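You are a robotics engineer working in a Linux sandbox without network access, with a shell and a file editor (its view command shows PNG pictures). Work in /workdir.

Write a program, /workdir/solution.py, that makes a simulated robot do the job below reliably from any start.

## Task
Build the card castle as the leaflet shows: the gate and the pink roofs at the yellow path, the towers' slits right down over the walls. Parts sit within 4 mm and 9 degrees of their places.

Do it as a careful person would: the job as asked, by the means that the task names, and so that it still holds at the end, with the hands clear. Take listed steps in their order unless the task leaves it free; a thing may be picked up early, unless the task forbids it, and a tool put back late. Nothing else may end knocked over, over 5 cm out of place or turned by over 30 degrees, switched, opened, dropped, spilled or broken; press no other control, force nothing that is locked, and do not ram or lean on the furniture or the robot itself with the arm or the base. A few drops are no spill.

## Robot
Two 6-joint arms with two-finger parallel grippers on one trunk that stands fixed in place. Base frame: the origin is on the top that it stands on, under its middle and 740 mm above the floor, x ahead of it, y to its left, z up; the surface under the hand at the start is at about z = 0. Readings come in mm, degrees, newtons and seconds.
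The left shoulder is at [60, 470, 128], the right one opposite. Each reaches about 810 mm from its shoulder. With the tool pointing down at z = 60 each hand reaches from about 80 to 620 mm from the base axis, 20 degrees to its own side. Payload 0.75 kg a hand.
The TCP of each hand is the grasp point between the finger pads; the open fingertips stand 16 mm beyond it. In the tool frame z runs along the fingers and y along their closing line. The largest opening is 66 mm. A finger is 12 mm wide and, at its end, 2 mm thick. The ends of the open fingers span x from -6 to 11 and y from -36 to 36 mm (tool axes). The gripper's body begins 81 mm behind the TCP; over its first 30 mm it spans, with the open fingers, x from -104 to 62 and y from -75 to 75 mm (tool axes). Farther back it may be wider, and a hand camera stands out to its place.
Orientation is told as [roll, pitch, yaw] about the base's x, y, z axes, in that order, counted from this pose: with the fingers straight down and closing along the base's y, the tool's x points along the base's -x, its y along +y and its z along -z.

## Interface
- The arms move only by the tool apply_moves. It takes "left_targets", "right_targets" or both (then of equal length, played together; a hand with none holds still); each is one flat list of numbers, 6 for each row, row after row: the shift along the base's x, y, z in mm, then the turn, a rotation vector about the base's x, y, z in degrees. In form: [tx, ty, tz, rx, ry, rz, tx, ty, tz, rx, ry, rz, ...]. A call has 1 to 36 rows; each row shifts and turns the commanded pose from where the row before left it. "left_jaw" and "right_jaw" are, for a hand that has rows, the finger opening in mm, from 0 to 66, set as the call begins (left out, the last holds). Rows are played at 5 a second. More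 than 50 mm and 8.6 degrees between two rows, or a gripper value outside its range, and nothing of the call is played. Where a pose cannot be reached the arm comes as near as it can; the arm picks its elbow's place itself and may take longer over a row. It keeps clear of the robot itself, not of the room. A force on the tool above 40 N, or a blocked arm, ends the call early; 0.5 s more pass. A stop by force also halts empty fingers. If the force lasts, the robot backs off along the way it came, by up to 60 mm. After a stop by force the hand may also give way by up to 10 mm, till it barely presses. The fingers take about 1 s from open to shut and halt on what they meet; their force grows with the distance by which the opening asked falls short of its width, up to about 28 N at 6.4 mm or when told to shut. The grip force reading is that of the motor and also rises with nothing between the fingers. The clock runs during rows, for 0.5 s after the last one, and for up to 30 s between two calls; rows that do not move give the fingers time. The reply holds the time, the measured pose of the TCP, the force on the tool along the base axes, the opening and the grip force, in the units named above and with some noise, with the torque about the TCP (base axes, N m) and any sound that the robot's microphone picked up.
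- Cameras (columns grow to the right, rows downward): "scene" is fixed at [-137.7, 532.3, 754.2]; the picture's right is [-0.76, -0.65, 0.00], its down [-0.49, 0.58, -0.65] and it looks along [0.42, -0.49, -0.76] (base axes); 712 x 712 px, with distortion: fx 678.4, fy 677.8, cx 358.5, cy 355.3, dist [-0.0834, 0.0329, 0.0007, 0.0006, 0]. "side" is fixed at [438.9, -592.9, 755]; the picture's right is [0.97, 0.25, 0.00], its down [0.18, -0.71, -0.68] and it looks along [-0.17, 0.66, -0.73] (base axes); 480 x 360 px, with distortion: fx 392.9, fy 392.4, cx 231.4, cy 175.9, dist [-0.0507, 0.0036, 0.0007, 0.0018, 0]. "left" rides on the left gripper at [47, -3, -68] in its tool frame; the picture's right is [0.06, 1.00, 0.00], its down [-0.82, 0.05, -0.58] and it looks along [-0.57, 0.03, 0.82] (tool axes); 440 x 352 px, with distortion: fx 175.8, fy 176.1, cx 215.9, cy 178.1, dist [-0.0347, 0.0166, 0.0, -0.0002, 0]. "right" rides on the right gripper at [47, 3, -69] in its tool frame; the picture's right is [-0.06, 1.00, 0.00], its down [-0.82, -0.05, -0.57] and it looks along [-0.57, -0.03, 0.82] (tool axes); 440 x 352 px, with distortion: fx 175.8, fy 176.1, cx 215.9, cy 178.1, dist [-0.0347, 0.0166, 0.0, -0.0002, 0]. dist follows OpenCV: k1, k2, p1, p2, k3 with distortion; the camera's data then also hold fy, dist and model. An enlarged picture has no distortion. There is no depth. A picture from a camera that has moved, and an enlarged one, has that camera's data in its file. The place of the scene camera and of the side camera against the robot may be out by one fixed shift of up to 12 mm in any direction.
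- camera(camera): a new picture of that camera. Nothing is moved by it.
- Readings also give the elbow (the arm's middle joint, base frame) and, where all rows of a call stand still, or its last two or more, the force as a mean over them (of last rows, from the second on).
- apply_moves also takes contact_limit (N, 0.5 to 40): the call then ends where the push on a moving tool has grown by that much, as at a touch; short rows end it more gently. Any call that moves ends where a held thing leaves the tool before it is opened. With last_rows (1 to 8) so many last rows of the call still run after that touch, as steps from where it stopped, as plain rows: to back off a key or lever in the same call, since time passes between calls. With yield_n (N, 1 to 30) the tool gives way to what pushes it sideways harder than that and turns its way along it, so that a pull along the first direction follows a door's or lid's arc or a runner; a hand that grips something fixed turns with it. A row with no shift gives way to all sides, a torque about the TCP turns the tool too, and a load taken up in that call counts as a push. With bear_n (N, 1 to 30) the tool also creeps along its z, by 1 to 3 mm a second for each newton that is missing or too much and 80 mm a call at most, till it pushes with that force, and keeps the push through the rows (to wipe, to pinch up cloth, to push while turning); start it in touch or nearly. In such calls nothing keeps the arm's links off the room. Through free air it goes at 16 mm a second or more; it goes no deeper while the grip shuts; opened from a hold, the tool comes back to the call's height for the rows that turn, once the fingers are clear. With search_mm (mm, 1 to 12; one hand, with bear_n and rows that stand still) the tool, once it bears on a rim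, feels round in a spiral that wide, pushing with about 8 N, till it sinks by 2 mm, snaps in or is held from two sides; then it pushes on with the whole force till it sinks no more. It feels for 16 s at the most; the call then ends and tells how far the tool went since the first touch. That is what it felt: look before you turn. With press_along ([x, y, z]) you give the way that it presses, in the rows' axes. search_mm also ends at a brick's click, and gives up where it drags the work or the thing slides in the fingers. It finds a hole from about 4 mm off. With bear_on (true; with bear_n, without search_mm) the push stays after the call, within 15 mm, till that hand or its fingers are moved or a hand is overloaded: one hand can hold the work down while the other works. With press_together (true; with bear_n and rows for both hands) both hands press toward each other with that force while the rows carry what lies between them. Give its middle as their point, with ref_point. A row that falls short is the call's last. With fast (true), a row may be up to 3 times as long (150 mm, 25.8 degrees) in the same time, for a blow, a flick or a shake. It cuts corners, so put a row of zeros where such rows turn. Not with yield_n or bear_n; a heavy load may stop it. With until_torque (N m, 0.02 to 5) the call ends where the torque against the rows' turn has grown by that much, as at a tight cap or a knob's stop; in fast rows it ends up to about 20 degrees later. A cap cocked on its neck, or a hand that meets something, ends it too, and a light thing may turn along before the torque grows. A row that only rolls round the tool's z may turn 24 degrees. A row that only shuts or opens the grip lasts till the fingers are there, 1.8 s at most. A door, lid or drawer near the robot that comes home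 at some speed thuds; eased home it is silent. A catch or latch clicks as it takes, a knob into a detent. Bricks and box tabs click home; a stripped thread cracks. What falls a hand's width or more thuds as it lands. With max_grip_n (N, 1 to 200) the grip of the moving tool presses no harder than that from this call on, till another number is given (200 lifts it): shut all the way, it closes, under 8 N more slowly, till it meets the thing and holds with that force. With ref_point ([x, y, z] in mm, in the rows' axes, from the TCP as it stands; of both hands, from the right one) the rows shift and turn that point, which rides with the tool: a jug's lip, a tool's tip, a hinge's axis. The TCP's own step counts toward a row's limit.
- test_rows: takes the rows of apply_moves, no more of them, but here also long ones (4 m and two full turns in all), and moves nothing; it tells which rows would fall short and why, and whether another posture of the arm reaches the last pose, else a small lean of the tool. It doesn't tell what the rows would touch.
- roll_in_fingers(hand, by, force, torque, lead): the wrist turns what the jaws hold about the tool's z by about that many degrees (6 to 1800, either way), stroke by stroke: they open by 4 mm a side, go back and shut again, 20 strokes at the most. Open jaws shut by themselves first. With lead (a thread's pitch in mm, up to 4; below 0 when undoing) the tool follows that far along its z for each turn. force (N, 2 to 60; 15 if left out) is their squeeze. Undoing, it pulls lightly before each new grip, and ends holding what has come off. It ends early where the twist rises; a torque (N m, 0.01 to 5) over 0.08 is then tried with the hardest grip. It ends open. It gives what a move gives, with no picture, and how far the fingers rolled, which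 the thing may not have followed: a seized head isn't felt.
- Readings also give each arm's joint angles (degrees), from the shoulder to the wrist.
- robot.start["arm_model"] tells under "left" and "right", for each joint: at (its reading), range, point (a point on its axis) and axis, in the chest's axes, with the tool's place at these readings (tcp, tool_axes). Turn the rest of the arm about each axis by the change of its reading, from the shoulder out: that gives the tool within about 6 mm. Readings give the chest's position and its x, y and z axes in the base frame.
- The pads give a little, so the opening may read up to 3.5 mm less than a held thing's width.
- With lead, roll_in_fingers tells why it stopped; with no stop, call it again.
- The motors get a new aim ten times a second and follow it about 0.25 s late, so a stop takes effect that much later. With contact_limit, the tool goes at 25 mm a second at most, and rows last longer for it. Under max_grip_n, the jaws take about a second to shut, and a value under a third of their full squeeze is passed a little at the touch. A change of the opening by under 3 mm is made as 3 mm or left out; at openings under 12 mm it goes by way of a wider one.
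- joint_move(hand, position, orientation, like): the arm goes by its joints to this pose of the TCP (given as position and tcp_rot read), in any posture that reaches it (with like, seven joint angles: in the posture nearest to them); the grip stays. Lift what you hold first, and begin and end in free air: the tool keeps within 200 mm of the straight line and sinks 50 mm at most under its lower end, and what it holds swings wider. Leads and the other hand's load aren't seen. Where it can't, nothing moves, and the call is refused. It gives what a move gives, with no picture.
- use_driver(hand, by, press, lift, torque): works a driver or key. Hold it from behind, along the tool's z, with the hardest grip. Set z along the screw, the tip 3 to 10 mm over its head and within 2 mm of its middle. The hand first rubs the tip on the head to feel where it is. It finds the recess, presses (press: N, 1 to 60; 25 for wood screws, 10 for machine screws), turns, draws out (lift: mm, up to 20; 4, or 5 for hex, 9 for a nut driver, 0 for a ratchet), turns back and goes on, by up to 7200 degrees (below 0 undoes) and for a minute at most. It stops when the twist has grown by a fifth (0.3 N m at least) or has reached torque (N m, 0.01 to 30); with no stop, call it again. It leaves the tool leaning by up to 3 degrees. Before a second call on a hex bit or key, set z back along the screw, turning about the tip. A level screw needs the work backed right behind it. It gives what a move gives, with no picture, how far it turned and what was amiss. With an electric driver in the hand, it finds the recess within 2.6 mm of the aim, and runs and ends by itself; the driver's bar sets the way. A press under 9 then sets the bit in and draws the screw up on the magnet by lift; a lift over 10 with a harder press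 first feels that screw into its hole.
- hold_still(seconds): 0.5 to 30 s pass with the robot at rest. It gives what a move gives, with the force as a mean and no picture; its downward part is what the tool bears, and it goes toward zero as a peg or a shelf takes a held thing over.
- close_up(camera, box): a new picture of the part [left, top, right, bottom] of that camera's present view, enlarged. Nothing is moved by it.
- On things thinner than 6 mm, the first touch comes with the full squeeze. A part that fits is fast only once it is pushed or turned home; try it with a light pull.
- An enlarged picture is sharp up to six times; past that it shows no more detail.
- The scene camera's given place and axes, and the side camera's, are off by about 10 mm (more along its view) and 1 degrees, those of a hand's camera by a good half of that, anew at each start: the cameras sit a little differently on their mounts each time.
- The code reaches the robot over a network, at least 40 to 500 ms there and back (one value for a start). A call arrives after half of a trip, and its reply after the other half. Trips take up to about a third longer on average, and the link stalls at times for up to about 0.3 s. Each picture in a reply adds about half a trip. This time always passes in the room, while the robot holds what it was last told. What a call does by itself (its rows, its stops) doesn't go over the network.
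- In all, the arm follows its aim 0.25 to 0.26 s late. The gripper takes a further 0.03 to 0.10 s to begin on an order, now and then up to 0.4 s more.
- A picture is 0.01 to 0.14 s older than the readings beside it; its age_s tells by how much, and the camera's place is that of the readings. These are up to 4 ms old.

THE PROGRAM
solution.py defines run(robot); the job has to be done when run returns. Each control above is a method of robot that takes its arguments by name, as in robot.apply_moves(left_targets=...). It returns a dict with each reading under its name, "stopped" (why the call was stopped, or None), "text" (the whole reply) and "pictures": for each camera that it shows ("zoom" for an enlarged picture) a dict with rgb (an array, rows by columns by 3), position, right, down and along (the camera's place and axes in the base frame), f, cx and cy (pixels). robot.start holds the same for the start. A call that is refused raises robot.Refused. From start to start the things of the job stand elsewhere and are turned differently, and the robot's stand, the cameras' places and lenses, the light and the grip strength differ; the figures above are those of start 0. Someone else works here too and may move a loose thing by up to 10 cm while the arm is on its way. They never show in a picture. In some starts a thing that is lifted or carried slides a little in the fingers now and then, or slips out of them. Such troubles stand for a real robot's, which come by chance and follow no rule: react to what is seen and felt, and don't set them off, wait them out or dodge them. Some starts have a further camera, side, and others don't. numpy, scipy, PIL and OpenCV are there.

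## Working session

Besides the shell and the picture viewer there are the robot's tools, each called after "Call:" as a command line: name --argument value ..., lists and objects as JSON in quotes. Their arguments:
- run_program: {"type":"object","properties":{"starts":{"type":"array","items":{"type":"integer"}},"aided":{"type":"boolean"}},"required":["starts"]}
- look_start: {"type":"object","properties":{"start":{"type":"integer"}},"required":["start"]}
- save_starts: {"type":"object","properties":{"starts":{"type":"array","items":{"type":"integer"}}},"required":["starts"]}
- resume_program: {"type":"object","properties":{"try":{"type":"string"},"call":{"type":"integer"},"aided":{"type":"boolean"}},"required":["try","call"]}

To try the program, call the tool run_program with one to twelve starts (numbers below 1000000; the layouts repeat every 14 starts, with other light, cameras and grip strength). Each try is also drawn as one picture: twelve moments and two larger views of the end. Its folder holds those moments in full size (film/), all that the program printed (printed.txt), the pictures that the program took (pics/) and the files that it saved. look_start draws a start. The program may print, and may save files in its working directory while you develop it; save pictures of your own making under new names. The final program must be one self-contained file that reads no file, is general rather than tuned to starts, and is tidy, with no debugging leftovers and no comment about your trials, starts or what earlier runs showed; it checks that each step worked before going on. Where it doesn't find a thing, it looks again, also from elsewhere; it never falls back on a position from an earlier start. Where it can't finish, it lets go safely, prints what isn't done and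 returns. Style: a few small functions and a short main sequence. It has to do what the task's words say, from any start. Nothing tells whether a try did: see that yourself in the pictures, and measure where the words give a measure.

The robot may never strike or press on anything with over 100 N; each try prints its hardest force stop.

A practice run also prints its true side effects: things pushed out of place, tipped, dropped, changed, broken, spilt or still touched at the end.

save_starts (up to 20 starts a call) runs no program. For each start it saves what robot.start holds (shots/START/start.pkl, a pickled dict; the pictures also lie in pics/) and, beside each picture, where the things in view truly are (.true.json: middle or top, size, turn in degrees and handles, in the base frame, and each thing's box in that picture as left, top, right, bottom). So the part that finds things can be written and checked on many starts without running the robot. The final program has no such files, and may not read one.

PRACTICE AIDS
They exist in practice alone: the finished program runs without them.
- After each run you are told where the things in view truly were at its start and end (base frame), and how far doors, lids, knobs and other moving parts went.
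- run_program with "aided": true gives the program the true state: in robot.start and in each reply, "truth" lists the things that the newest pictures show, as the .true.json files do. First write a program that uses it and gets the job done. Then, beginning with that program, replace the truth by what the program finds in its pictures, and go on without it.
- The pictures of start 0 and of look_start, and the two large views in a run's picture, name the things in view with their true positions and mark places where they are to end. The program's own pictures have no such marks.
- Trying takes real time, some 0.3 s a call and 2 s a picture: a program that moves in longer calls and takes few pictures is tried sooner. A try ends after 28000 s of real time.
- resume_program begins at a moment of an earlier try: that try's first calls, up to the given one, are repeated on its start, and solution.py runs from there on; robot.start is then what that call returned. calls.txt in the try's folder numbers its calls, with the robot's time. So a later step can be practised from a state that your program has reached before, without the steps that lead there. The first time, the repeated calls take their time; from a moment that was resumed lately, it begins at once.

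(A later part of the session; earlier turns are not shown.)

```bash
cd /workdir; cat src/f_plan.py
```

```text
# ---------------------------------------------------------------- parts, grasps and free ways

class Pinches:
    """Ways to hold a part: the tool's poses on it, the widths between the fingers, their costs and manners."""

    def __init__(self, rows):
        self.poses, self.widths, self.costs, self.manners = (np.array(column) for column in zip(*rows))


class Kind:
    """A kind of part: its shape, how it is held and put in, and the tilts at which it can be left on the table."""

    def __init__(self, name, number, solids, paints, top, spare, turns, rests, holds, lookalikes):
        self.name, self.number, self.solids, self.paints, self.top = name, number, solids, paints, top
        self.cloud, self.coarse = skin(solids), skin(solids, 12)
        self.hull = np.unique(ConvexHull(np.concatenate([s.corners for s in solids])).equations.round(4), axis=0)
        self.rests, self.holds, self.lookalikes = rests, Pinches(holds), np.array(lookalikes)
        self.spare = spare  # by how much the open fingers are wider than what they take
        self.way_in, self.entry = (LONG_WAY, WALL_TOP) if name == "tower" else (SHORT_WAY, 8.2)
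        self.alike = np.array([frame(turn * Z) for turn in turns])
        leans = (0, 4.4, -4.4, 8.8, -8.8) if name == "wall" else (0,)  # a slot leaves a wall that much play
        self.leans = np.array([frame(lean * X, 4.5 * Z) @ frame(at=-4.5 * Z) for lean in leans])


def pinches(point, width, depth, turns, leans, cost=0.0, manner="plain"):
    """Grasps at a point of a part, with their costs: best is a lean that shows the part to the hand camera."""
    return [(pointing(point, turn, lean) @ frame(at=[-3.5, 0, -depth]), width,
             cost + min(abs(lean + 22) / 22, 2.5) ** 2 + 4 * (lean > 5), manner) for turn in turns for lean in leans]


def merlon_pinches():
    """Grasps across two merlons. In the grazing ones, for a fallen wall, the fingertips end at its far face."""
    grasps = []
    for x, turn in itertools.product((0, -22, 22), (90, 270)):
        for lean in range(-45, 46, 5):
            point = x, 0, WALL_SHOULDER + 1.3 + 1.5 * abs(np.tan(np.radians(lean)))
            grasps += pinches(point, 33, 16, [turn], [lean], 1.5 * (x != 0))
        for lean in [*range(-140, -30, 5), *range(35, 141, 5)]:
            cos, sin = np.cos(np.radians(lean)), abs(np.sin(np.radians(lean)))
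            rise = sin * (3 / max(cos, 0.3) - 5) if cos > 0 else 5 * sin - 3 * cos / sin
            point = x, np.sign(lean * (turn - 180)) * (1.5 - 5 * abs(cos)), WALL_SHOULDER + 1.5 + rise
            grasps += pinches(point, 33, 16, [turn], [lean], 4 + 1.5 * (x != 0) - 8 * min(cos, 0), "grazing")
    return grasps


def end_pinches():
    """Grazing grasps across the height of a fallen wall, at either end."""
    grasps = []
    for x, face, lean in itertools.product((-43.5, 43.5), (-90, 90), range(-40, 41, 10)):
        lying = frame(face * X, [x, 0, WALL_SHOULDER / 2])
        for pose, *rest in pinches((0, 0, 5 * abs(np.sin(np.radians(lean))) - 1.5), WALL_SHOULDER, 16, (0, 180), [lean],
                                   manner="grazing"):
            grasps.append((lying @ pose, *rest))
    return grasps


# The way in: heights above the seat, each with the share of the supports' offset that the part follows there.
# So a tower takes the tops of leaning walls into its slits and then sets them upright.
SHORT_WAY = [(height, 1) for height in (20, 16, 12, 8, 5, 2, 0)]
LONG_WAY = [*((height, 1) for height in (72, 67, 62, 58, 54, 51)), (48, 0.9), (44, 0.7), (40, 0.45), (35, 0.2),
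            *((height, 0) for height in (27, 18, 10, 6, 3, 0))]
ALL_ROUND = range(0, 360, 10)
SIDEWAYS = [side * lean for side in (-1, 1) for lean in (75, 90, 105, 120, 135)]
WALL = Kind("wall", 4, wall_model(), ("lilac", "pale"), WALL_TOP, 6, (0, 180), (-90, 90), merlon_pinches(),
            [frame(at=by * X) @ flip for flip in (frame(180 * X, WALL_TOP * Z), np.eye(4)) for by in (0, -11, 11, -22, 22)]
            + [frame(at=[along, 0, up]) for along in (0, -11, 11) for up in (-9, 9)])
TOWER = Kind("tower", 4, tower_model(), ("white", "hole", "purple"), TOWER_TOP, 18, (0,), (0, 90),
             pinches((0, 0, 80), 44, 12, ALL_ROUND, range(-60, 61, 5))
             + [pinch for z in (65, 47, 30, 15) for pinch in pinches((0, 0, z), 44, 12, ALL_ROUND, SIDEWAYS, (65 - z) / 8)],
             [frame(at=by * Z) for by in (-12, 12)])
BLUE, PINK = (Kind(paint + " roof", 2, roof_model(paint), (paint,), ROOF_TOP, 14, ALL_ROUND, (0, 0, 12, 24, 120),
                   pinches((0, 0, 13), 52, 12, ALL_ROUND, [*range(-70, 71, 5), *SIDEWAYS]),
                   [frame(spin(2, turn) @ spin(0, tilt), 26 * Z) @ frame(at=-26 * Z)
                    for tilt in (120, 80, 40) for turn in range(0, 360, 60)])
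              for paint in ("blue", "pink"))
KINDS = BLUE, PINK, WALL, TOWER
BY_THE_CONE = Pinches(pinches((0, 0, 46), 29, 12, ALL_ROUND, range(-65, 1, 5), manner="dragging"))  # no hold to lift by
BY_THE_END = Pinches(end_pinches())
TUBE = TOWER.solids[:5]  # a tower without its slits and windows

# Where the parts belong on the base: four slots, four corners and the corners' tops, each from the path round.
PLACES = [frame(90 * k * Z) @ frame(at=at) for at in ([0, -PITCH, FLOOR], [-PITCH, -PITCH, FLOOR],
          [-PITCH, -PITCH, FLOOR + TOWER_TOP - ROOF_PLUG]) for k in range(4)]
STEPS = {"gate": [0], "wall": [1, 2, 3], "tower": [4, 5, 6, 7], "blue roof": [10, 11], "pink roof": [8, 9]}


class Part:
    """A piece of the kit, and the place in the castle that it has been built into, if any."""

    def __init__(self, kind, pose):
        self.kind, self.pose, self.gate, self.place = kind, pose, False, None
        self.suspect = False  # whether trouble may have moved it
        self.moves = 0  # how often it has been put aside
        self.darkness, self.sure = 0.0, True  # where a tower's side has looked dark; whether that settles its turn

    @property
    def name(self):
        return "gate" if self.gate else self.kind.name

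    @property
    def middle(self):
        return apply(self.pose, self.kind.top / 2 * Z)

    @property
    def tilt(self):
        return angle(self.pose[:3, 2], Z)

    @property
    def racked(self):
        return self.kind is WALL and self.place is None and self.tilt < 12 and self.pose[2, 3] < FLOOR


class Table:
    """All that is known to stand on the table."""

    BASE_CLOUD, LEAFLET_CLOUD = skin(BASE, 4), skin(LEAFLET, 8)
    ROBOT_CLOUD = skin([Solid("black", rings((56, 0), (56, 70)), traced=False),
                        Solid("black", np.r_[rings((42, 70)), rings((60, 450)) - 90 * X], traced=False)]
                       + [Solid("black", rings((r, 0), (r, z)) + shoulder(side) * [1, 1, 0], traced=False)
                          for side in (-1, 1) for r, z in ((113, 88), (65, 180))], 8)

    def __init__(self):
        self.base, self.leaflet, self.spots, self.parts = None, None, None, []
        self.mishaps, self.refused = [], []  # poses of a hand at which something went wrong, or that it can't reach
        self.rng = np.random.default_rng(0)

    def loose(self):
        return [part for part in self.parts if part.place is None]

    def built(self):
        return [part for part in self.parts if part.place is not None]

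    def move_base(self, pose):
        for part in self.built():
            part.pose = pose @ inv(self.base) @ part.pose
        self.base = pose

    def work_left(self):
        """The leaflet's steps that aren't finished, each with its places that are still empty."""
        steps = [(name, [place for place in places if place not in [part.place for part in self.parts]])
                 for name, places in STEPS.items()]
        return [(name, places) for name, places in steps if places]

    def seats(self, kind, place):
        return self.base @ PLACES[place] @ kind.alike

    def is_seated(self, part, place):
        gaps = np.array([gap(seat, part.pose) for seat in self.seats(part.kind, place)])
        turn = np.linalg.norm(gaps[:, 3:], axis=1).min()
        return np.linalg.norm(gaps[0, :3]) < 3.3 and turn < (11 if part.kind is WALL else 7.5)

    def is_on_base(self, part):
        return np.abs(apply(inv(self.base) @ part.pose, part.kind.cloud)[:, :2]).max(1).min() < 95

    def of_kind(self, kind):
        return [part for part in self.parts if part.kind is kind]

    def supports(self, place):
        """The built parts that the part for this place has to fit onto."""
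        under = () if place < 4 else (place - 4, (place - 1) % 4) if place < 8 else (place - 4,)
        return [part for part in self.parts if part.place in under]

    def is_covered(self, part):
        return any(part in self.supports(other.place) for other in self.built())

    def obstacles(self, *ignored):
        clouds = [apply(part.pose, part.kind.cloud) for part in self.parts if part not in ignored]
        clouds += [apply(pose, cloud) for pose, cloud in ((self.base, self.BASE_CLOUD), (np.eye(4), self.ROBOT_CLOUD),
                                                          (self.leaflet, self.LEAFLET_CLOUD)) if pose is not None]
        return cKDTree(np.concatenate(clouds), balanced_tree=False)

    def scenery(self, but=None, base=True):
        """What can hide a part or lie behind it in a picture."""
        racks = [(RACK, frame(heading(part.pose[:, 0]) * Z, [*part.pose[:2, 3], BOARD]))
                 for part in self.parts if part.racked and not self.is_on_base(part)]
        parts = [(part.kind.solids, part.pose) for part in self.parts if part is not but]
        return parts + racks + [(BASE, self.base)] * base


def clearance(obstacles, poses, balls):
    """For each pose, the least room between the balls and the obstacles or the table top."""
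    centres = balls[:, :3] @ np.swapaxes(poses[:, :3, :3], 1, 2) + poses[:, None, :3, 3]
    near = obstacles.query(centres, eps=0.1, distance_upper_bound=70)[0]
    return (np.minimum(near, centres[..., 2] - 2) - balls[:, 3]).min(1)


def raised(poses, heights):
    """The poses at each of these heights above themselves."""
    return np.array([frame(at=height * Z) @ poses for height in heights])


def strain(arm, poses, rise):
    """A cost for working at these poses and up to rise mm above them; infinite where the arm can't."""
    leeway = arm.leeway(raised(poses, (0, rise))).min(0)
    stretch = np.clip(75 - joint_angles(arm.side, poses)[..., 2], 0, None)
    return np.where(leeway > 0.5, np.interp(leeway, [0, 4, 8, 14], [5, 1.6, 0.6, 0]) + (stretch / 30) ** 2, np.inf)


def misgiving(table, pose):
    """A cost for a hand's pose that is much like one at which something went wrong, or one that the arm refused."""
    if any(np.linalg.norm(gap(pose, other)) < 8 for other in table.refused):
        return np.inf
    return sum(3 * np.exp(-np.square(gap(pose, other) / [40, 40, 120, 20, 20, 20]).sum())
               for other in table.mishaps + 2 * table.refused)


def crowding(obstacles, poses, balls, grazing=False):
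    """Costs for the hand's nearness to other things at these poses and on the way down to them."""
    way = raised(poses, (0, 20, 45, 70)).reshape(-1, 4, 4)
    room = clearance(obstacles, way, balls[balls[:, 2] < 5] if grazing else balls).reshape(4, -1).min(0)
    return np.where(room < 1, np.inf, np.clip(8 - room, 0, None) / 3)


def seating_costs(table, arm, part):
    """For each grasp, how awkward it is to put a part in at the easiest of the places that are left for it."""
    kind, obstacles = part.kind, table.obstacles(part)
    seats = np.concatenate([table.seats(kind, place)[:2] for place in dict(table.work_left())[part.name]])
    poses, balls = seats[:, None] @ kind.holds.poses, hand_balls(kind.holds.widths[0] + kind.spare)
    costs = strain(arm, poses, kind.entry + 20)
    costs[np.isfinite(costs)] += crowding(obstacles, poses[np.isfinite(costs)], balls)
    if len(kind.alike) > 2:  # it may go in turned any way
        leans = kind.holds.poses[:, 2, [0, 2]].round(3) @ [1, 1e3]
        return np.array([costs[:, leans == lean].min() for lean in leans])
    return costs.min(0)


def pick_costs(arm, holds, poses):
    """For each grasp, how awkward it is to take a part that is at this pose, or at each of several."""
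    picks = poses[..., None, :, :] @ holds.poses
    costs = holds.costs + strain(arm, picks, 60) + (np.degrees(np.arcsin(picks[..., 2, 1])) / 10) ** 2
    return np.where(picks[..., 2, 2] < -0.4, costs, np.inf)


def move_costs(arm, part, holds, goals):
    """For each grasp and goal, how awkward it is to take the part there."""
    costs = pick_costs(arm, holds, part.pose)
    usable, table = np.isfinite(costs), np.full((len(costs), len(goals)), np.inf)
    table[usable] = costs[usable, None] + strain(arm, goals @ holds.poses[usable, None], part.kind.entry + 20)
    return table


class Move:
    """A plan for one arm to take a part with a grasp to a goal, which may be a place in the castle."""

    def __init__(self, cost, arm, part, holds, number, goal):
        self.cost, self.arm, self.part, self.goal, self.place = cost, arm, part, goal, None
        self.grasp, self.width, self.manner = holds.poses[number], holds.widths[number], holds.manners[number]


def plan_move(table, arms, part, goals, extra=0.0, holds=None):
    """The least awkward way to take the part to one of the goals without touching anything else, or None."""
    holds, obstacles, known = holds or part.kind.holds, table.obstacles(part), {}
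    balls = hand_balls(holds.widths[0] + part.kind.spare)

    def crowded(pose, number):
        tool = pose @ holds.poses[number]
        key = (tool.round(2) + 0.0).tobytes()
        if key not in known:
            known[key] = crowding(obstacles, tool, balls, holds.manners[number] == "grazing")[0] + misgiving(table, tool)
        return known[key]

    costs = np.concatenate([move_costs(arm, part, holds, goals) + extra for arm in arms])
    best = Move(np.inf, None, part, holds, 0, None)
    for row in np.argsort(costs.min(1)):
        if costs[row].min() >= best.cost - 0.3:
            break
        side, number = divmod(row, len(holds.poses))
        with_pick = costs[row] + crowded(part.pose, number)
        for column in np.argsort(with_pick)[:40]:
            if with_pick[column] >= best.cost - 0.1:
                break
            cost = with_pick[column] + crowded(goals[column], number)
            if cost < best.cost:
                best = Move(cost, arms[side], part, holds, number, goals[column])
    return best if best.arm else None


def easiest_goal(table, arm, goals, extra):
    """The number of the goal to which the arm can best take the part as it sits in the fingers, or None."""
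    kind, poses, obstacles = arm.part.kind, goals @ inv(arm.held), table.obstacles(arm.part)
    costs = (strain(arm, poses, kind.entry + 20)
             + crowding(obstacles, poses, hand_balls(arm.width + kind.spare - 4), kind is WALL)
             + [np.linalg.norm(gap(arm.pose, pose)[3:]) / 200 + misgiving(table, pose) for pose in poses] + extra)
    return costs.argmin() if np.isfinite(costs).any() else None


def easiest_seat(table, arm, planned):
    """A place for the held part, best the planned one, and its seat on the base; at need a wall goes in leaning."""
    kind = arm.part.kind
    choices = [(place, PLACES[place] @ turn @ lean, 6 * (place != planned) + angle(lean[:3, 2], Z))
               for place in dict(table.work_left())[arm.part.name] for turn in kind.alike for lean in kind.leans]
    places, seats, extra = zip(*choices)
    best = easiest_goal(table, arm, table.base @ np.array(seats), np.array(extra))
    if best is None:
        raise Trouble(f"the {arm.part.name} sits badly in the fingers")
    return places[best], seats[best]


def resting_poses(table, arms, part, count=400):
    """Poses in which a part can be left out of the way, and how awkward it is to build it in from each."""
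    kind, rng = part.kind, table.rng
    obstacles = table.obstacles(part)
    room = obstacles.query(table.spots + [[20 * Z], [70 * Z]])[0].min(0)
    chosen = rng.choice(np.flatnonzero(room >= min(70 if kind is WALL else 48, np.percentile(room, 80))), count)
    tilts, roll = rng.choice(kind.rests, count), 90 - heading(part.pose[2])  # that roll keeps the same side up
    rolls = rng.normal(roll, 8, count) * (kind is not WALL)
    turned = spin(2, rng.uniform(0, 360, count)) @ spin(0, tilts) @ spin(2, rolls)
    poses = np.array([frame(R, spot - R[:, 2] * [1, 1, 0] * kind.top / 2 - (kind.coarse @ R[2]).min() * Z)
                      for R, spot in zip(turned, table.spots[chosen])])
    upending = np.where(kind.holds.poses[:, 2, 2] < -0.55, 6, np.inf)  # the grasps by which it can be stood up
    onward = [(pick_costs(arm, kind.holds, poses) + np.minimum(seating_costs(table, arm, part), upending)).min(1)
              for arm in arms]
    balls = np.insert(kind.coarse, 3, 0, axis=1)
    spare = np.min([clearance(obstacles, lifted, balls) for lifted in raised(poses, (20, 50, 80))], axis=0)
    costs = np.minimum(np.min(onward, axis=0), 20) + np.abs(tilts) / 8 + np.clip(85 - room[chosen], 0, None) / 10
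    return poses, np.where(spare > 14, costs, np.inf)


def plan_aside(table, arms, part):
    """A plan to put a part where it is out of the way and easy to take, or None."""
    if part.moves > 4:
        return None
    goals, costs = resting_poses(table, arms, part)
    moves = [plan_move(table, arms, part, goals, costs, holds)
             for holds in [part.kind.holds] + [BY_THE_END] * (part.kind is WALL)]
    return min(filter(None, moves), key=lambda move: move.cost, default=None)


def plan_drag(table, arms, part):
    """A plan to draw a standing roof along by its cone to where its band is easier to take, or None."""
    if part.kind not in (BLUE, PINK) or part.tilt > 8 or part.moves > 2 or table.is_on_base(part):
        return None
    steps = np.array([spin(2, turn) @ X * far for turn in range(-90, 91, 15) for far in (25, 40, 55)])
    ways = apply(part.pose, 14 * Z) + np.multiply.outer([0.25, 0.5, 0.75, 1], steps)
    room = table.obstacles(part).query(ways)[0] - ROOF_RADIUS
    goals = np.array([shifted(part.pose, step + 1.5 * Z) for step in steps])
    onward = np.min([pick_costs(arm, part.kind.holds, goals).min(1) for arm in arms], axis=0)
    costs = np.where(room.min(0) > 4, onward + np.clip(30 - room[-1], 0, None) / 4, np.inf)
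    return plan_move(table, arms, part, goals, costs, BY_THE_CONE)


def plan_building(table, arms, parts, places):
    """The easiest move in the best pairing of parts and places, or None."""
    moves = {(part, place): plan_move(table, arms, part, table.seats(part.kind, place))
             for part in parts for place in places}
    costs = {pair: move.cost if move else 30 for pair, move in moves.items()}
    pairings = [list(zip(parts, order)) for order in itertools.permutations(places, len(parts))]
    pairing = min(pairings, key=lambda pairs: sum(costs[pair] for pair in pairs))
    part, place = min(pairing, key=costs.get)
    log("costs", [(part.middle.round()[:2], [round(costs[part, p], 1) for p in places]) for part in parts])
    if costs[part, place] < 30:
        moves[part, place].place = place
        return moves[part, place]


def possible_moves(table, arms, name, places):
    """Plans for a step's next move, from the most to the least wanted; None for each that can't be made."""
    parts = [part for part in table.loose() if part.name == name]
    ready = [part for part in parts if part.sure or part.moves > 1]
    for part in filter(table.is_on_base, table.loose()):
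        if part in ready:
            yield plan_building(table, arms, [part], places)
        yield plan_aside(table, arms, part)
    building = plan_building(table, arms, ready, places) if ready else None
    for part in [building.part] * int(building.cost > 12) if building else parts:
        yield plan_drag(table, arms, part)
    yield building
    for part in parts:
        if not part.racked:
            yield plan_aside(table, arms, part)
    for part, other in sorted(itertools.product(parts, table.loose()),
                              key=lambda pair: np.linalg.norm(pair[0].middle - pair[1].middle)):
        near = 0 < np.linalg.norm(part.middle - other.middle) < 150
        if near and other.kind is not WALL and other.moves < 2:
            yield plan_aside(table, arms, other)
    if name == "gate" and parts and table.work_left()[1][0] == "wall":  # a wall may be in its way
        yield from possible_moves(table, arms, *table.work_left()[1])


def plan_route(arm, goal, obstacles, balls):
    """Joint angles that lead up, across and down to the goal; the shortest such way with room to spare."""
    hub = joint_angles(arm.side, arm.stance(270, 250, 290, -90, 0))
    heights = np.arange(0, 221, 20)
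    legs = []
    for end in (arm.pose, goal):
        poses = raised(end, heights)
        room, leeway = clearance(obstacles, poses, balls), arm.leeway(poses)
        fine = (room > min(room[0], 4) - 2) & (leeway > min(leeway[0], 0) - 0.2)
        legs.append(joint_angles(arm.side, poses[:np.r_[fine, False].argmin()]))
    best = -np.inf, None
    for via in ([], [hub]):
        for up, down in sorted(itertools.product(*(range(0, len(leg), 2) for leg in legs)), key=sum):
            corners = [legs[0][up], *via, legs[1][down]]
            if via:
                corners[1] = np.r_[hub[:5], (corners[0][5] + corners[2][5]) / 2]
            across = np.concatenate([np.linspace(a, b, int(np.abs(a - b).max() / 3) + 2)
                                     for a, b in zip(corners, corners[1:])])
            room = clearance(obstacles, tool_pose(arm.side, across), balls).min()
            if room > best[0]:
                best = room, [*legs[0][1:up + 1], *corners, corners[-1], *legs[1][:down][::-1]]
            if room > 18:
                return best[1]
    return best[1] if best[0] > 3 else None
```

```bash
cd /workdir; cat src/f_see.py src/h_main.py
```

```text
# ---------------------------------------------------------------- finding everything on the table

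class Votes:
    """For points in the room over the table, how well all pictures agree that a kind of part is there."""

    CELL, LOW, SHAPE = 6.0, np.array([-138.0, -498, -6]), np.array([108, 167, 31])

    def __init__(self, views, known):
        cells = (grid(*map(np.arange, self.SHAPE)) * self.CELL + self.LOW).astype(np.float32)
        channels = [kind.paints for kind in KINDS] + [("table",), ("wood",)]
        sums = np.zeros((len(cells), len(channels) + 2), np.float32)
        for view in (view for view in views if not view.close):
            like = {paint: likeness(view.colour, paint) for paint in PAINTS}
            *layers, ground, solid = (np.max([like[paint] for paint in paints], axis=0) for paints in
                                      channels + [("table", "wood", "green"), ("white", "lilac", "hole")])
            layers += [cv2.erode(ground * (1 - solid), np.ones((2, 2))), np.ones_like(ground)]
            ahead = np.flatnonzero(unit(cells - np.float32(view.eye)) @ np.float32(view.pose[:3, 2]) > 0.5)
            column, row = np.clip(view.project(cells[ahead]).round().astype(int), 0, view.size - 1).T
            telling = view.arm.clear.copy()
            for part in known:
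                corners = apply(part.pose, part.kind.coarse)
                if ((corners - view.eye) @ view.pose[:3, 2]).min() > 20:
                    cv2.fillConvexPoly(telling, cv2.convexHull(view.project(corners).round().astype(np.int32)), 0)
            sums[ahead] += (np.dstack(layers) * telling[..., None])[row, column]
        *shares, empty = (sums[:, :-1] / (sums[:, -1:] + 1)).T.reshape(-1, *self.SHAPE)
        self.shares = {kind: share * np.exp(-6 * empty) for kind, share in zip(KINDS, shares)}
        unseen = 0.5 / (sums[:, -1] + 1).reshape(self.SHAPE)
        self.grounds = {level: (share + unseen)[..., level] for level, share in ((1, shares[-2]), (2, shares[-1]))}
        self.cells = cells.reshape(*self.SHAPE, 3)

    def flat_spots(self):
        """Points with bare table or board all round them."""
        disc = cv2.getStructuringElement(cv2.MORPH_ELLIPSE, (11, 11))
        return np.concatenate([self.cells[:, :, level][cv2.erode(share, disc, borderValue=0) > 0.4]
                               for level, share in self.grounds.items()])

    def at(self, kind, points):
        index = np.moveaxis((points - self.LOW) / self.CELL, -1, 0)
        return map_coordinates(self.shares[kind], index, order=1, mode="nearest")

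    def erase(self, kind, pose, margin):
        """Take back the votes in and round a part."""
        near = np.linalg.norm(self.cells - pose[:3, 3], axis=-1) < 120
        self.shares[kind][near] *= outside(kind.hull, apply(inv(pose), self.cells[near])) > margin

    def scattered(self, kind, upright, rng, count=6000):
        """Random poses, standing or fallen, whose middles lie where the votes stand out."""
        share, (x, _, z) = self.shares[kind].astype(float), np.moveaxis(self.cells, -1, 0)
        salience = np.clip(gaussian_filter(share, 1.2) - gaussian_filter(share, 5), 1e-6, None) ** 2
        salience *= np.abs(z - 7 - kind.top / 2) < 7 if upright else np.interp(z, [-6, 0, 45, 60, 120], [0, 1, 1, 0.1, 0])
        salience *= np.abs(x - 175) < 250
        tilts = rng.choice([0] if upright else [20, 45, 70, 90, 90, 90, 90, 120], count)
        poses = np.tile(np.eye(4), (count, 1, 1))
        poses[:, :3, :3] = spin(2, rng.uniform(0, 360, count)) @ spin(0, tilts) @ spin(2, rng.normal(0, 10, count))
        poses[:, :3, 3] = rng.choice(self.cells.reshape(-1, 3), count, p=salience.ravel() / salience.sum())
        poses[:, 2, 3] = BOARD + 1 + kind.top / 2 if upright else poses[:, 2, 3]
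        return poses @ frame(at=-kind.top / 2 * Z)

    def search(self, kind, probes, poses, freedom, rng):
        """By random steps from some poses, the one at which a shape stands out best."""
        inner, outer, outward = probes
        middle = inner.mean(0)
        for size in np.geomspace(1, 0.15, 12):
            within, without = (poses[:, None, :3, 3] + points @ np.swapaxes(poses[:, :3, :3], 1, 2)
                               for points in (inner, outer))
            beside = np.clip(1.1 - np.abs(poses[:, 2, :3] @ outward.T - 0.15) / 0.7, 0.001, 1)  # votes blur up and down
            merits = ((self.at(kind, within) * (within[..., 2] > -2)).mean(1)
                      - (self.at(kind, without) * beside).sum(1) / beside.sum(1))
            order = np.argsort(-merits)[:400]
            middles = within[order].mean(1)
            betters = np.triu(np.linalg.norm(middles[:, None] - middles, axis=2) < 40).sum(0)
            best = poses[order[betters < 4][:20]]
            poses = np.tile(best, (16, 1, 1))
            steps = rng.normal(0, size, (len(poses), 6)) * freedom * (np.arange(len(poses)) >= len(best))[:, None]
            poses[:, :3, 3] += poses[:, :3, :3] @ middle + steps[:, :3]
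            poses[:, :3, :3] = Rotation.from_rotvec(steps[:, 3:], degrees=True).as_matrix() @ poses[:, :3, :3]
            poses[:, :3, 3] -= poses[:, :3, :3] @ middle
        return best[0]


def probes_of(kind, rng, count=65):
    """Points just inside a part, points a little way outside it, and the outward direction at those."""
    points = rng.uniform(kind.cloud.min(0) - 12, kind.cloud.max(0) + 12, (8000, 3))
    inner, outer = (np.concatenate([some[np.abs(outside(kind.hull, some) - height) < 3.3][:count]
                                    for some in (points, points[::-1] * [1, kind is not WALL, 1])]) for height in (-3, 7))
    return inner, outer, kind.hull[(outer @ kind.hull[:, :3].T + kind.hull[:, 3]).argmax(1), :3]


def views_of(views, point, count=6):
    """The views that show a point largest."""
    def shows(view):
        pixels = view.project(point + 25 * np.r_[np.eye(3), -np.eye(3)])
        clear = view.holds(pixels) if view.close else view.sample(pixels, view.arm.clear)
        return (point - view.eye) @ view.pose[:3, 2] > 0 and clear.mean() > 0.8

    return sorted(filter(shows, views), key=lambda view: np.linalg.norm(point - view.eye) / view.focal[0])[:count]


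def find_leaflet(views, votes, rng):
    """The pose of the leaflet, as a thing to keep clear of: a white slope with green in its pictures."""
    inner = grid([16, 30], np.arange(-200, 201, 20), [12])
    outer = np.r_[grid([-8], np.arange(-200, 201, 20), [12]), grid(np.arange(16, 40, 4), [-226, 226], [12, 18])]
    best = 3, None
    for ahead in (0, 180):
        poses = np.array([frame((ahead + turn) * Z) @ frame(at=[far, aside, 0]) for turn, far, aside in
                          grid(np.arange(-28, 29, 4), np.arange(50, 480, 10), np.arange(-200, 201, 25))])
        pose = votes.search(TOWER, (inner, outer, 0 * outer), poses, [5, 15, 0, 0, 0, 2], rng)
        near, green = views_of(views, pose[:3, 3], 12), 0
        for view in near:
            pixels = view.project(apply(pose, Table.LEAFLET_CLOUD))
            green += (likeness(view.sample(pixels), "green") > 0.5) @ view.sample(pixels, view.arm.clear) / len(near)
        if green > best[0]:
            best = green, fit_model(near, LEAFLET, pose, [6, 10, 1, 0.5, 0.5, 2], reaches=(10, 6, 4)).pose
    return best[1]


def resting_spots(table, arms, spots):
    """Of some bare spots, those in easy reach that are surely on the table, but not in the walls' rack."""
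    things = table.obstacles().data
    things = things[things[:, 2] < 20, :2]
    spots = spots[((spots[:, :2] > things.min(0) + 40) & (spots[:, :2] < things.max(0) - 40)).all(1)]
    for wall in table.of_kind(WALL):
        spots = spots[(np.abs(apply(inv(wall.pose), spots)[:, :2]) > [70, 45]).any(1)]
    hands = np.array([frame(TOOL_DOWN, spot + 40 * Z) for spot in spots])
    return spots[np.max([arm.leeway(hands) for arm in arms], axis=0) > 2]


def find_slits(table, views, tower):
    """Turn the tower's pose about its axis, or end over end, till slits and windows lie where it has looked dark."""
    turns, heights = np.meshgrid(np.arange(0, 360, 3), np.arange(5.5, 90, 4), indexing="ij")
    outward, scenery = spin(2, turns)[..., 0], table.scenery(but=tower)
    marks = (((np.abs(wrap(turns)) < 4) | (np.abs(turns - 90) < 4)) & (heights < SLIT_TOP)
             | (np.abs(turns - 225) < 13) & (np.abs(np.abs(heights - 55) - 17) < 8))
    fresh = np.zeros(turns.shape)
    for view in views:
        pose = fit_model([view], TUBE, tower.pose, [2, 2, 2, 1, 1, 1], scenery, (4, 3)).pose
        points = apply(pose, TOWER_RADIUS * outward + heights[..., None] * Z)
        rays, pixels = unit(points - view.eye), view.project(points)
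        first = cast_rays([(TUBE, pose), *scenery, *view.hand], view.eye, rays.reshape(-1, 3))[0].reshape(turns.shape)
        facing = -(unit(rays @ pose[:3, :3] * [1, 1, 0.6]) * outward).sum(-1)
        seen = (first == 0) & view.holds(pixels) & (facing > 0.3)
        light = view.sample(pixels)[..., 0] * seen
        dark = np.ma.array(np.sort(light, axis=1)[:, -4:-3] - light, mask=~seen)
        dark = np.clip((dark - np.ma.median(dark, axis=0)).filled(0), 0, 0.6)
        dark = np.max([0.8 * np.roll(dark, 1, 0), dark, 0.8 * np.roll(dark, -1, 0)], axis=0)
        weight = seen * (seen.sum(1, keepdims=True) > 11) * np.minimum(facing / 0.3 - 1, 1)
        fresh += (dark - 0.2) * weight * (1 if view.close else 0.5)
    both = np.array([tower.darkness + 0 * fresh, fresh])
    choices = {(step, way): np.roll(both, -step - (way < 0), 1)[:, ::way, ::way]
               for step in range(len(turns)) for way in (1, -1)}
    scores = {key: maps[:, marks].sum() for key, maps in choices.items()}
    step, way = max(scores, key=scores.get)
    rival = max(score for (s, w), score in scores.items() if w != way or abs(wrap(3 * (s - step))) > 20)
    tower.sure, (old, fresh) = scores[step, way] > rival + 6, choices[step, way]
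    fine = max(range(-8, 9), key=lambda k: np.roll(np.maximum(fresh, 0) + 0.15 * old, -k, 0)[marks].sum())
    log("slits", scores[step, way], rival, step, way, fine)
    tower.darkness = old + np.roll(fresh, -fine, 0)
    over = np.eye(4) if way > 0 else frame(180 * X, TOWER_TOP * Z)
    tower.pose = tower.pose @ frame(3 * step * Z) @ over @ frame(3 * fine * Z)


def search_fit(table, views, solids, part, doubt):
    """Fit a part from its rough pose and, till that is convincing, from poses in which it would look much the same."""
    def merit(fit):
        return fit.merit() * (0.5 if overlaps(table, Part(part.kind, fit.pose), part) else 1)

    scenery, changes = table.scenery(but=part), part.kind.lookalikes
    reaches = (16, 8, 4) if views and views[0].close else (10, 6, 4)
    best = fit_model(views, solids, part.pose, doubt, scenery, reaches)
    for change in changes if best.share > 0.2 and (best.share < 0.75 or part.kind is WALL) else []:
        if doubt[3] > 3 or change[2, 3] == 0:
            best = max(best, fit_model(views, solids, best.pose @ change, doubt, scenery, reaches[1:]), key=merit)
    for change in changes[table.rng.choice(len(changes), 20)]:
        if doubt[3] > 3 and 0.3 < best.share < 0.75:
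            start = nudged(best.pose @ change, table.rng.normal(0, doubt / 2))
            best = max(best, fit_model(views, solids, start, doubt, scenery, reaches), key=merit)
    return best


def confirm(table, views, part, doubt):
    """Correct a part's pose from pictures; the fit."""
    kind, scenery, rough = part.kind, table.scenery(but=part), TUBE if part.kind is TOWER else part.kind.solids
    fit = search_fit(table, views, rough, part, doubt)
    for view in views:
        if view.close:  # it shows more than the arm knows of its own pose
            view.move(fit.pose @ inv(fit_model([view], rough, fit.pose, [2, 2, 2, 0.5, 0.5, 0.5], scenery).pose))
    part.pose = fit.pose
    if fit.share > 0.25 and kind is TOWER:
        find_slits(table, views, part)
    fit = fit_model(views, kind.solids, part.pose, doubt, scenery, (6, 4, 3))
    part.pose = fit.pose
    return fit


def is_same(part, other):
    """Whether two parts of a kind are really one."""
    across = np.abs(apply(inv(part.pose) @ other.pose, other.kind.coarse)[:, 1]).mean()
    apart = np.linalg.norm(part.middle - other.middle)
    return part.kind is other.kind and (apart < 50 and across < 6 if part.kind is WALL else apart < 15)


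def overlaps(table, part, but=None):
    """Whether a part would reach into the table top, the base or another part."""
    points, others = apply(part.pose, part.kind.coarse), [other for other in table.parts if other is not but]
    hulls = [(other.kind.hull, other.pose, 11 if other.kind is TOWER else 5) for other in others]  # towers are hollow
    hulls.append((BASE[0].planes, table.base, 5))
    return (points[:, 2].min() < -7 or any(is_same(other, part) for other in others)
            or any((outside(hull, apply(inv(pose), points)) < -deep).mean() > 0.03 for hull, pose, deep in hulls))


def guesses_for(table, votes, kind):
    """Rough poses, one by one, at which a missing part may be: standing ones first, then those that lie anyhow."""
    share, rng, tried = votes.shares[kind], table.rng, []
    for name, places in table.work_left()[:1]:
        if table.spots is not None and name.replace("gate", "wall") == kind.name:
            yield from (table.base @ PLACES[place] @ lean for place in places for lean in kind.leans)
    for upright, tries in ((True, 3 + kind.number), (False, 12)):
        votes.shares[kind] = share.copy()
        for _ in range(tries):
            for part in table.parts:
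                if kind is WALL and part.racked and part not in tried:
                    tried.append(part)
                    yield from (part.pose @ frame(at=side * RACK_PITCH * Y) for side in (-1, 1))
                if part.kind is kind:
                    votes.erase(kind, part.pose, 15)
            freedom = [6, 6, 0, 0, 0, 10] if upright else [6, 6, 6, 10, 10, 10]
            pose = votes.search(kind, probes_of(kind, rng), votes.scattered(kind, upright, rng), freedom, rng)
            yield pose
            votes.erase(kind, pose, 0)
    for wall, side, tilt in itertools.product(table.of_kind(WALL) * (kind is WALL), (-1, 1), (15, 25, 38, 55)):
        if wall.tilt < 12:  # leaning against another wall
            yield wall.pose @ frame(side * tilt * X, side * (3 + 60 * np.sin(np.radians(tilt))) * Y)


def find_parts(table, views, votes, enough=0.58, phantoms=()):
    """Add the parts that the table lacks, as far as the pictures show them; those that need a closer look."""
    possible, doubtful = outside(BASE[0].planes, apply(inv(table.base), votes.cells)) > 4, []
    if table.leaflet is not None:
        cells = apply(inv(table.leaflet), votes.cells)
        possible &= (cells[..., 0] < 0.47 * cells[..., 2]) | (np.abs(cells[..., 1]) > 230)
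    for kind in KINDS:
        votes.shares[kind] *= possible
        for pose in guesses_for(table, votes, kind) if len(table.of_kind(kind)) < kind.number else []:
            part = Part(kind, pose)
            if any(is_same(other, part) for other in table.parts):
                continue
            doubt = [10, 10, 1, 1.5, 1.5, 15] if kind is WALL and part.tilt < 10 else [10, 10, 10, 15, 15, 15]
            fit = confirm(table, views_of(views, part.middle), part, np.array(doubt))
            good = (fit.share > (0.48 if part.racked else enough) and fit.count > 60 and not overlaps(table, part)
                    and not any(np.linalg.norm(gap(other.pose, part.pose)) < 7 for other in phantoms))
            log("  found" if good else "  not", kind.name, part.middle.round(), round(part.tilt), 0, fit.share, fit.count)
            if good:
                table.parts.append(part)
                if kind is TOWER or fit.share < (0.6 if part.racked else 0.7) or part.tilt > 30 or table.is_on_base(part):
                    doubtful.append(part)
                if len(table.of_kind(kind)) == kind.number:
                    break
    return doubtful


def door_darkness(table, views, wall):
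    """By how much the wall's faces are darker where a gate has its door than to the sides of that."""
    points, lights = apply(wall.pose, grid([-30, -7, 7, 30], [0], [18, 22, 26])), []
    for view in views_of(views, wall.middle, 10):
        scene = [(WALL.solids, wall.pose), *table.scenery(but=wall)]
        number = cast_rays(scene, view.eye, unit(points - view.eye))[0].reshape(4, 3)
        light = view.sample(view.project(points))[:, 0].reshape(4, 3)
        if abs(unit(wall.middle - view.eye) @ wall.pose[:3, 1]) > 0.15:
            lights += list(([1, -1, -1, 1] @ light / 2)[np.isin(number, (0, 1)).all(0)])
    return np.median(lights) if lights else 0.0


# ---------------------------------------------------------------- looking over the table, and the job itself

PATIENCE = 7  # how many troubles to bear at one stage of the castle

# Stances (x, y, z, turn, lean) to take pictures from; the low ones are for the empty base only.
REST = 280, 450, 300, 0, 0
HIGH_TOUR = [(330, 420, 290, -140, -5), (340, 260, 290, -175, -10), (330, 90, 290, -160, 0),
             PARKED, (330, 130, 290, -60, 0), (250, 330, 300, -20, -5), (200, 150, 300, 0, -10),
             (220, 130, 280, 65, -10), (160, 210, 290, 90, -5), (150, 260, 280, -140, -15)]
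LOW_TOUR = [(210, 400, 300, -90, 0), (210, 290, 300, -90, 10), (200, 300, 260, -180, 0), (200, 150, 260, -180, 0),
            (170, 0, 190, -180, -25), (190, -20, 180, -90, -25), (210, 170, 290, -90, 10), (140, 20, 180, 0, 30),
            (190, -10, 180, 30, 18)]


def tour(arm, stances, jitter=np.zeros(5)):
    views = []
    for stance in stances:
        with contextlib.suppress(Trouble):
            arm.swing(arm.stance(*stance + jitter))
        views.append(arm.look())
    arm.swing(arm.stance(*REST))
    return views


def get_bearings(table, arms):
    """Calibrate cameras and arms on the base; the pictures taken for that."""
    views = []
    for arm in arms:
        x, y, z = arm.pose[:3, 3]
        arm.glide(shifted(arm.pose, [min(x, 330) - x, 0, max(0, 280 - z) * (abs(y) > 200)]), 40)
        arm.swing(arm.stance(*REST), jaw=66)
    for arm in arms:
        for stance in LOW_TOUR[:4]:
            arm.swing(arm.stance(*stance))
            if calibrate_camera(arm):
                break
        own = tour(arm, LOW_TOUR) + tour(arm, HIGH_TOUR)
        calibrate_colours(arm, own)
        views += own
    table.base = calibrate_arms(arms, views)
    return views


def look_again(table, arms):
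    """New pictures of the whole table, from stances a little off the earlier ones."""
    inspect(table, arms)
    for arm in arms:
        arm.swing(arm.stance(*REST), jaw=66)
    jitter = table.rng.uniform([-10, 0, 0, -15, -6], [10, 25, 15, 15, 6])
    views = [view for arm in arms for view in tour(arm, HIGH_TOUR, jitter)]
    near, scenery = views_of(views, table.base[:3, 3], 8), table.scenery(base=False)
    fit = fit_model(near, BASE, table.base, [6, 6, 2, 0.3, 0.3, 2], scenery, (10, 5, 3))
    log("base again", gap(table.base, fit.pose), fit.share)
    if fit.share < 0.55:
        fits = [fit_model(near, BASE, found.pose, [9, 9, 9, 3, 3, 3]) for found in map(find_base, near) if found]
        if not fits:
            raise Trouble("the base isn't seen")
        fit = max(fits, key=lambda fit: fit.count)
        fit.pose = path_first(fit.pose, views)
    table.move_base(fit.pose)
    return views


def check_loose(table, views):
    """Forget the loose parts that the pictures don't show where they were; those that need a closer look."""
    doubtful = []
    for part in table.loose():
        fit = fit_model(views_of(views, part.middle), part.kind.solids, part.pose, [4, 4, 4, 3, 3, 3],
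                        table.scenery(but=part), (4, 3))
        log("known", part.name, part.middle.round(), gap(part.pose, fit.pose), fit.share)
        if fit.share < 0.45 or np.abs(gap(part.pose, fit.pose)).max() > 10:
            table.parts.remove(part)
        elif fit.share < 0.6 or part.suspect:
            doubtful.append(part)
    return doubtful


def take_stock(table, arms, views):
    """Find out from the pictures where every part is, and which ones sit in their places."""
    log("survey", snapshot(table, views))
    doubtful, phantoms = check_loose(table, views), []
    for enough in (0.58, 0.48):
        if len(table.parts) < len(PLACES):
            votes = Votes(views, table.parts)
            table.leaflet = find_leaflet(views, votes, table.rng) if table.leaflet is None else table.leaflet
            doubtful += find_parts(table, views, votes, enough, phantoms)
        phantoms, doubtful = [part for part in doubtful if not study(table, arms, views, part)], []
    walls = table.of_kind(WALL)
    if walls and not any(wall.gate for wall in walls):
        darkness = [door_darkness(table, views, wall) for wall in walls]
        log("doors", darkness)
        walls[np.argmax(darkness)].gate = max(darkness) > 0.3
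    if table.spots is None:
        table.spots = resting_spots(table, arms, Votes(views, table.parts).flat_spots())
    for name, places in table.work_left():
        for part, place in itertools.product(table.loose(), places):
            if part.name == name and table.is_seated(part, place):
                part.place = place
    log("stock", [(p.name, p.middle.round(), round(p.tilt), p.place) for p in table.parts], len(table.spots))


def run(robot):
    table, arms = Table(), [Arm(robot, name) for name in ("left", "right")]
    troubles = []  # for each, how many parts had been built in
    while troubles.count(len(table.built())) < PATIENCE:
        try:
            take_stock(table, arms, get_bearings(table, arms) if table.base is None else look_again(table, arms))
            if len(table.parts) < len(PLACES) and troubles.count(len(table.built())) < 3:
                raise Trouble("not all parts are seen")
            while table.work_left():
                make_move(table, arms)
            if not inspect(table, arms):
                raise Trouble("not all that is built sits in its place")
            print("The castle is built.")
            return
        except (Trouble, robot.Refused) as trouble:
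            print(f"Looking again: {trouble}.")
            log("!! TROUBLE", trouble, len(REC))
            troubles.append(len(table.built()))
            table.mishaps += [arm.pose for arm in arms]
            for arm in arms:
                with contextlib.suppress(Trouble, robot.Refused):
                    free_hand(table, arms, arm)
    print("Not done:", ", ".join(f"{len(places)} x {name}" for name, places in table.work_left()) or "the last check")
```

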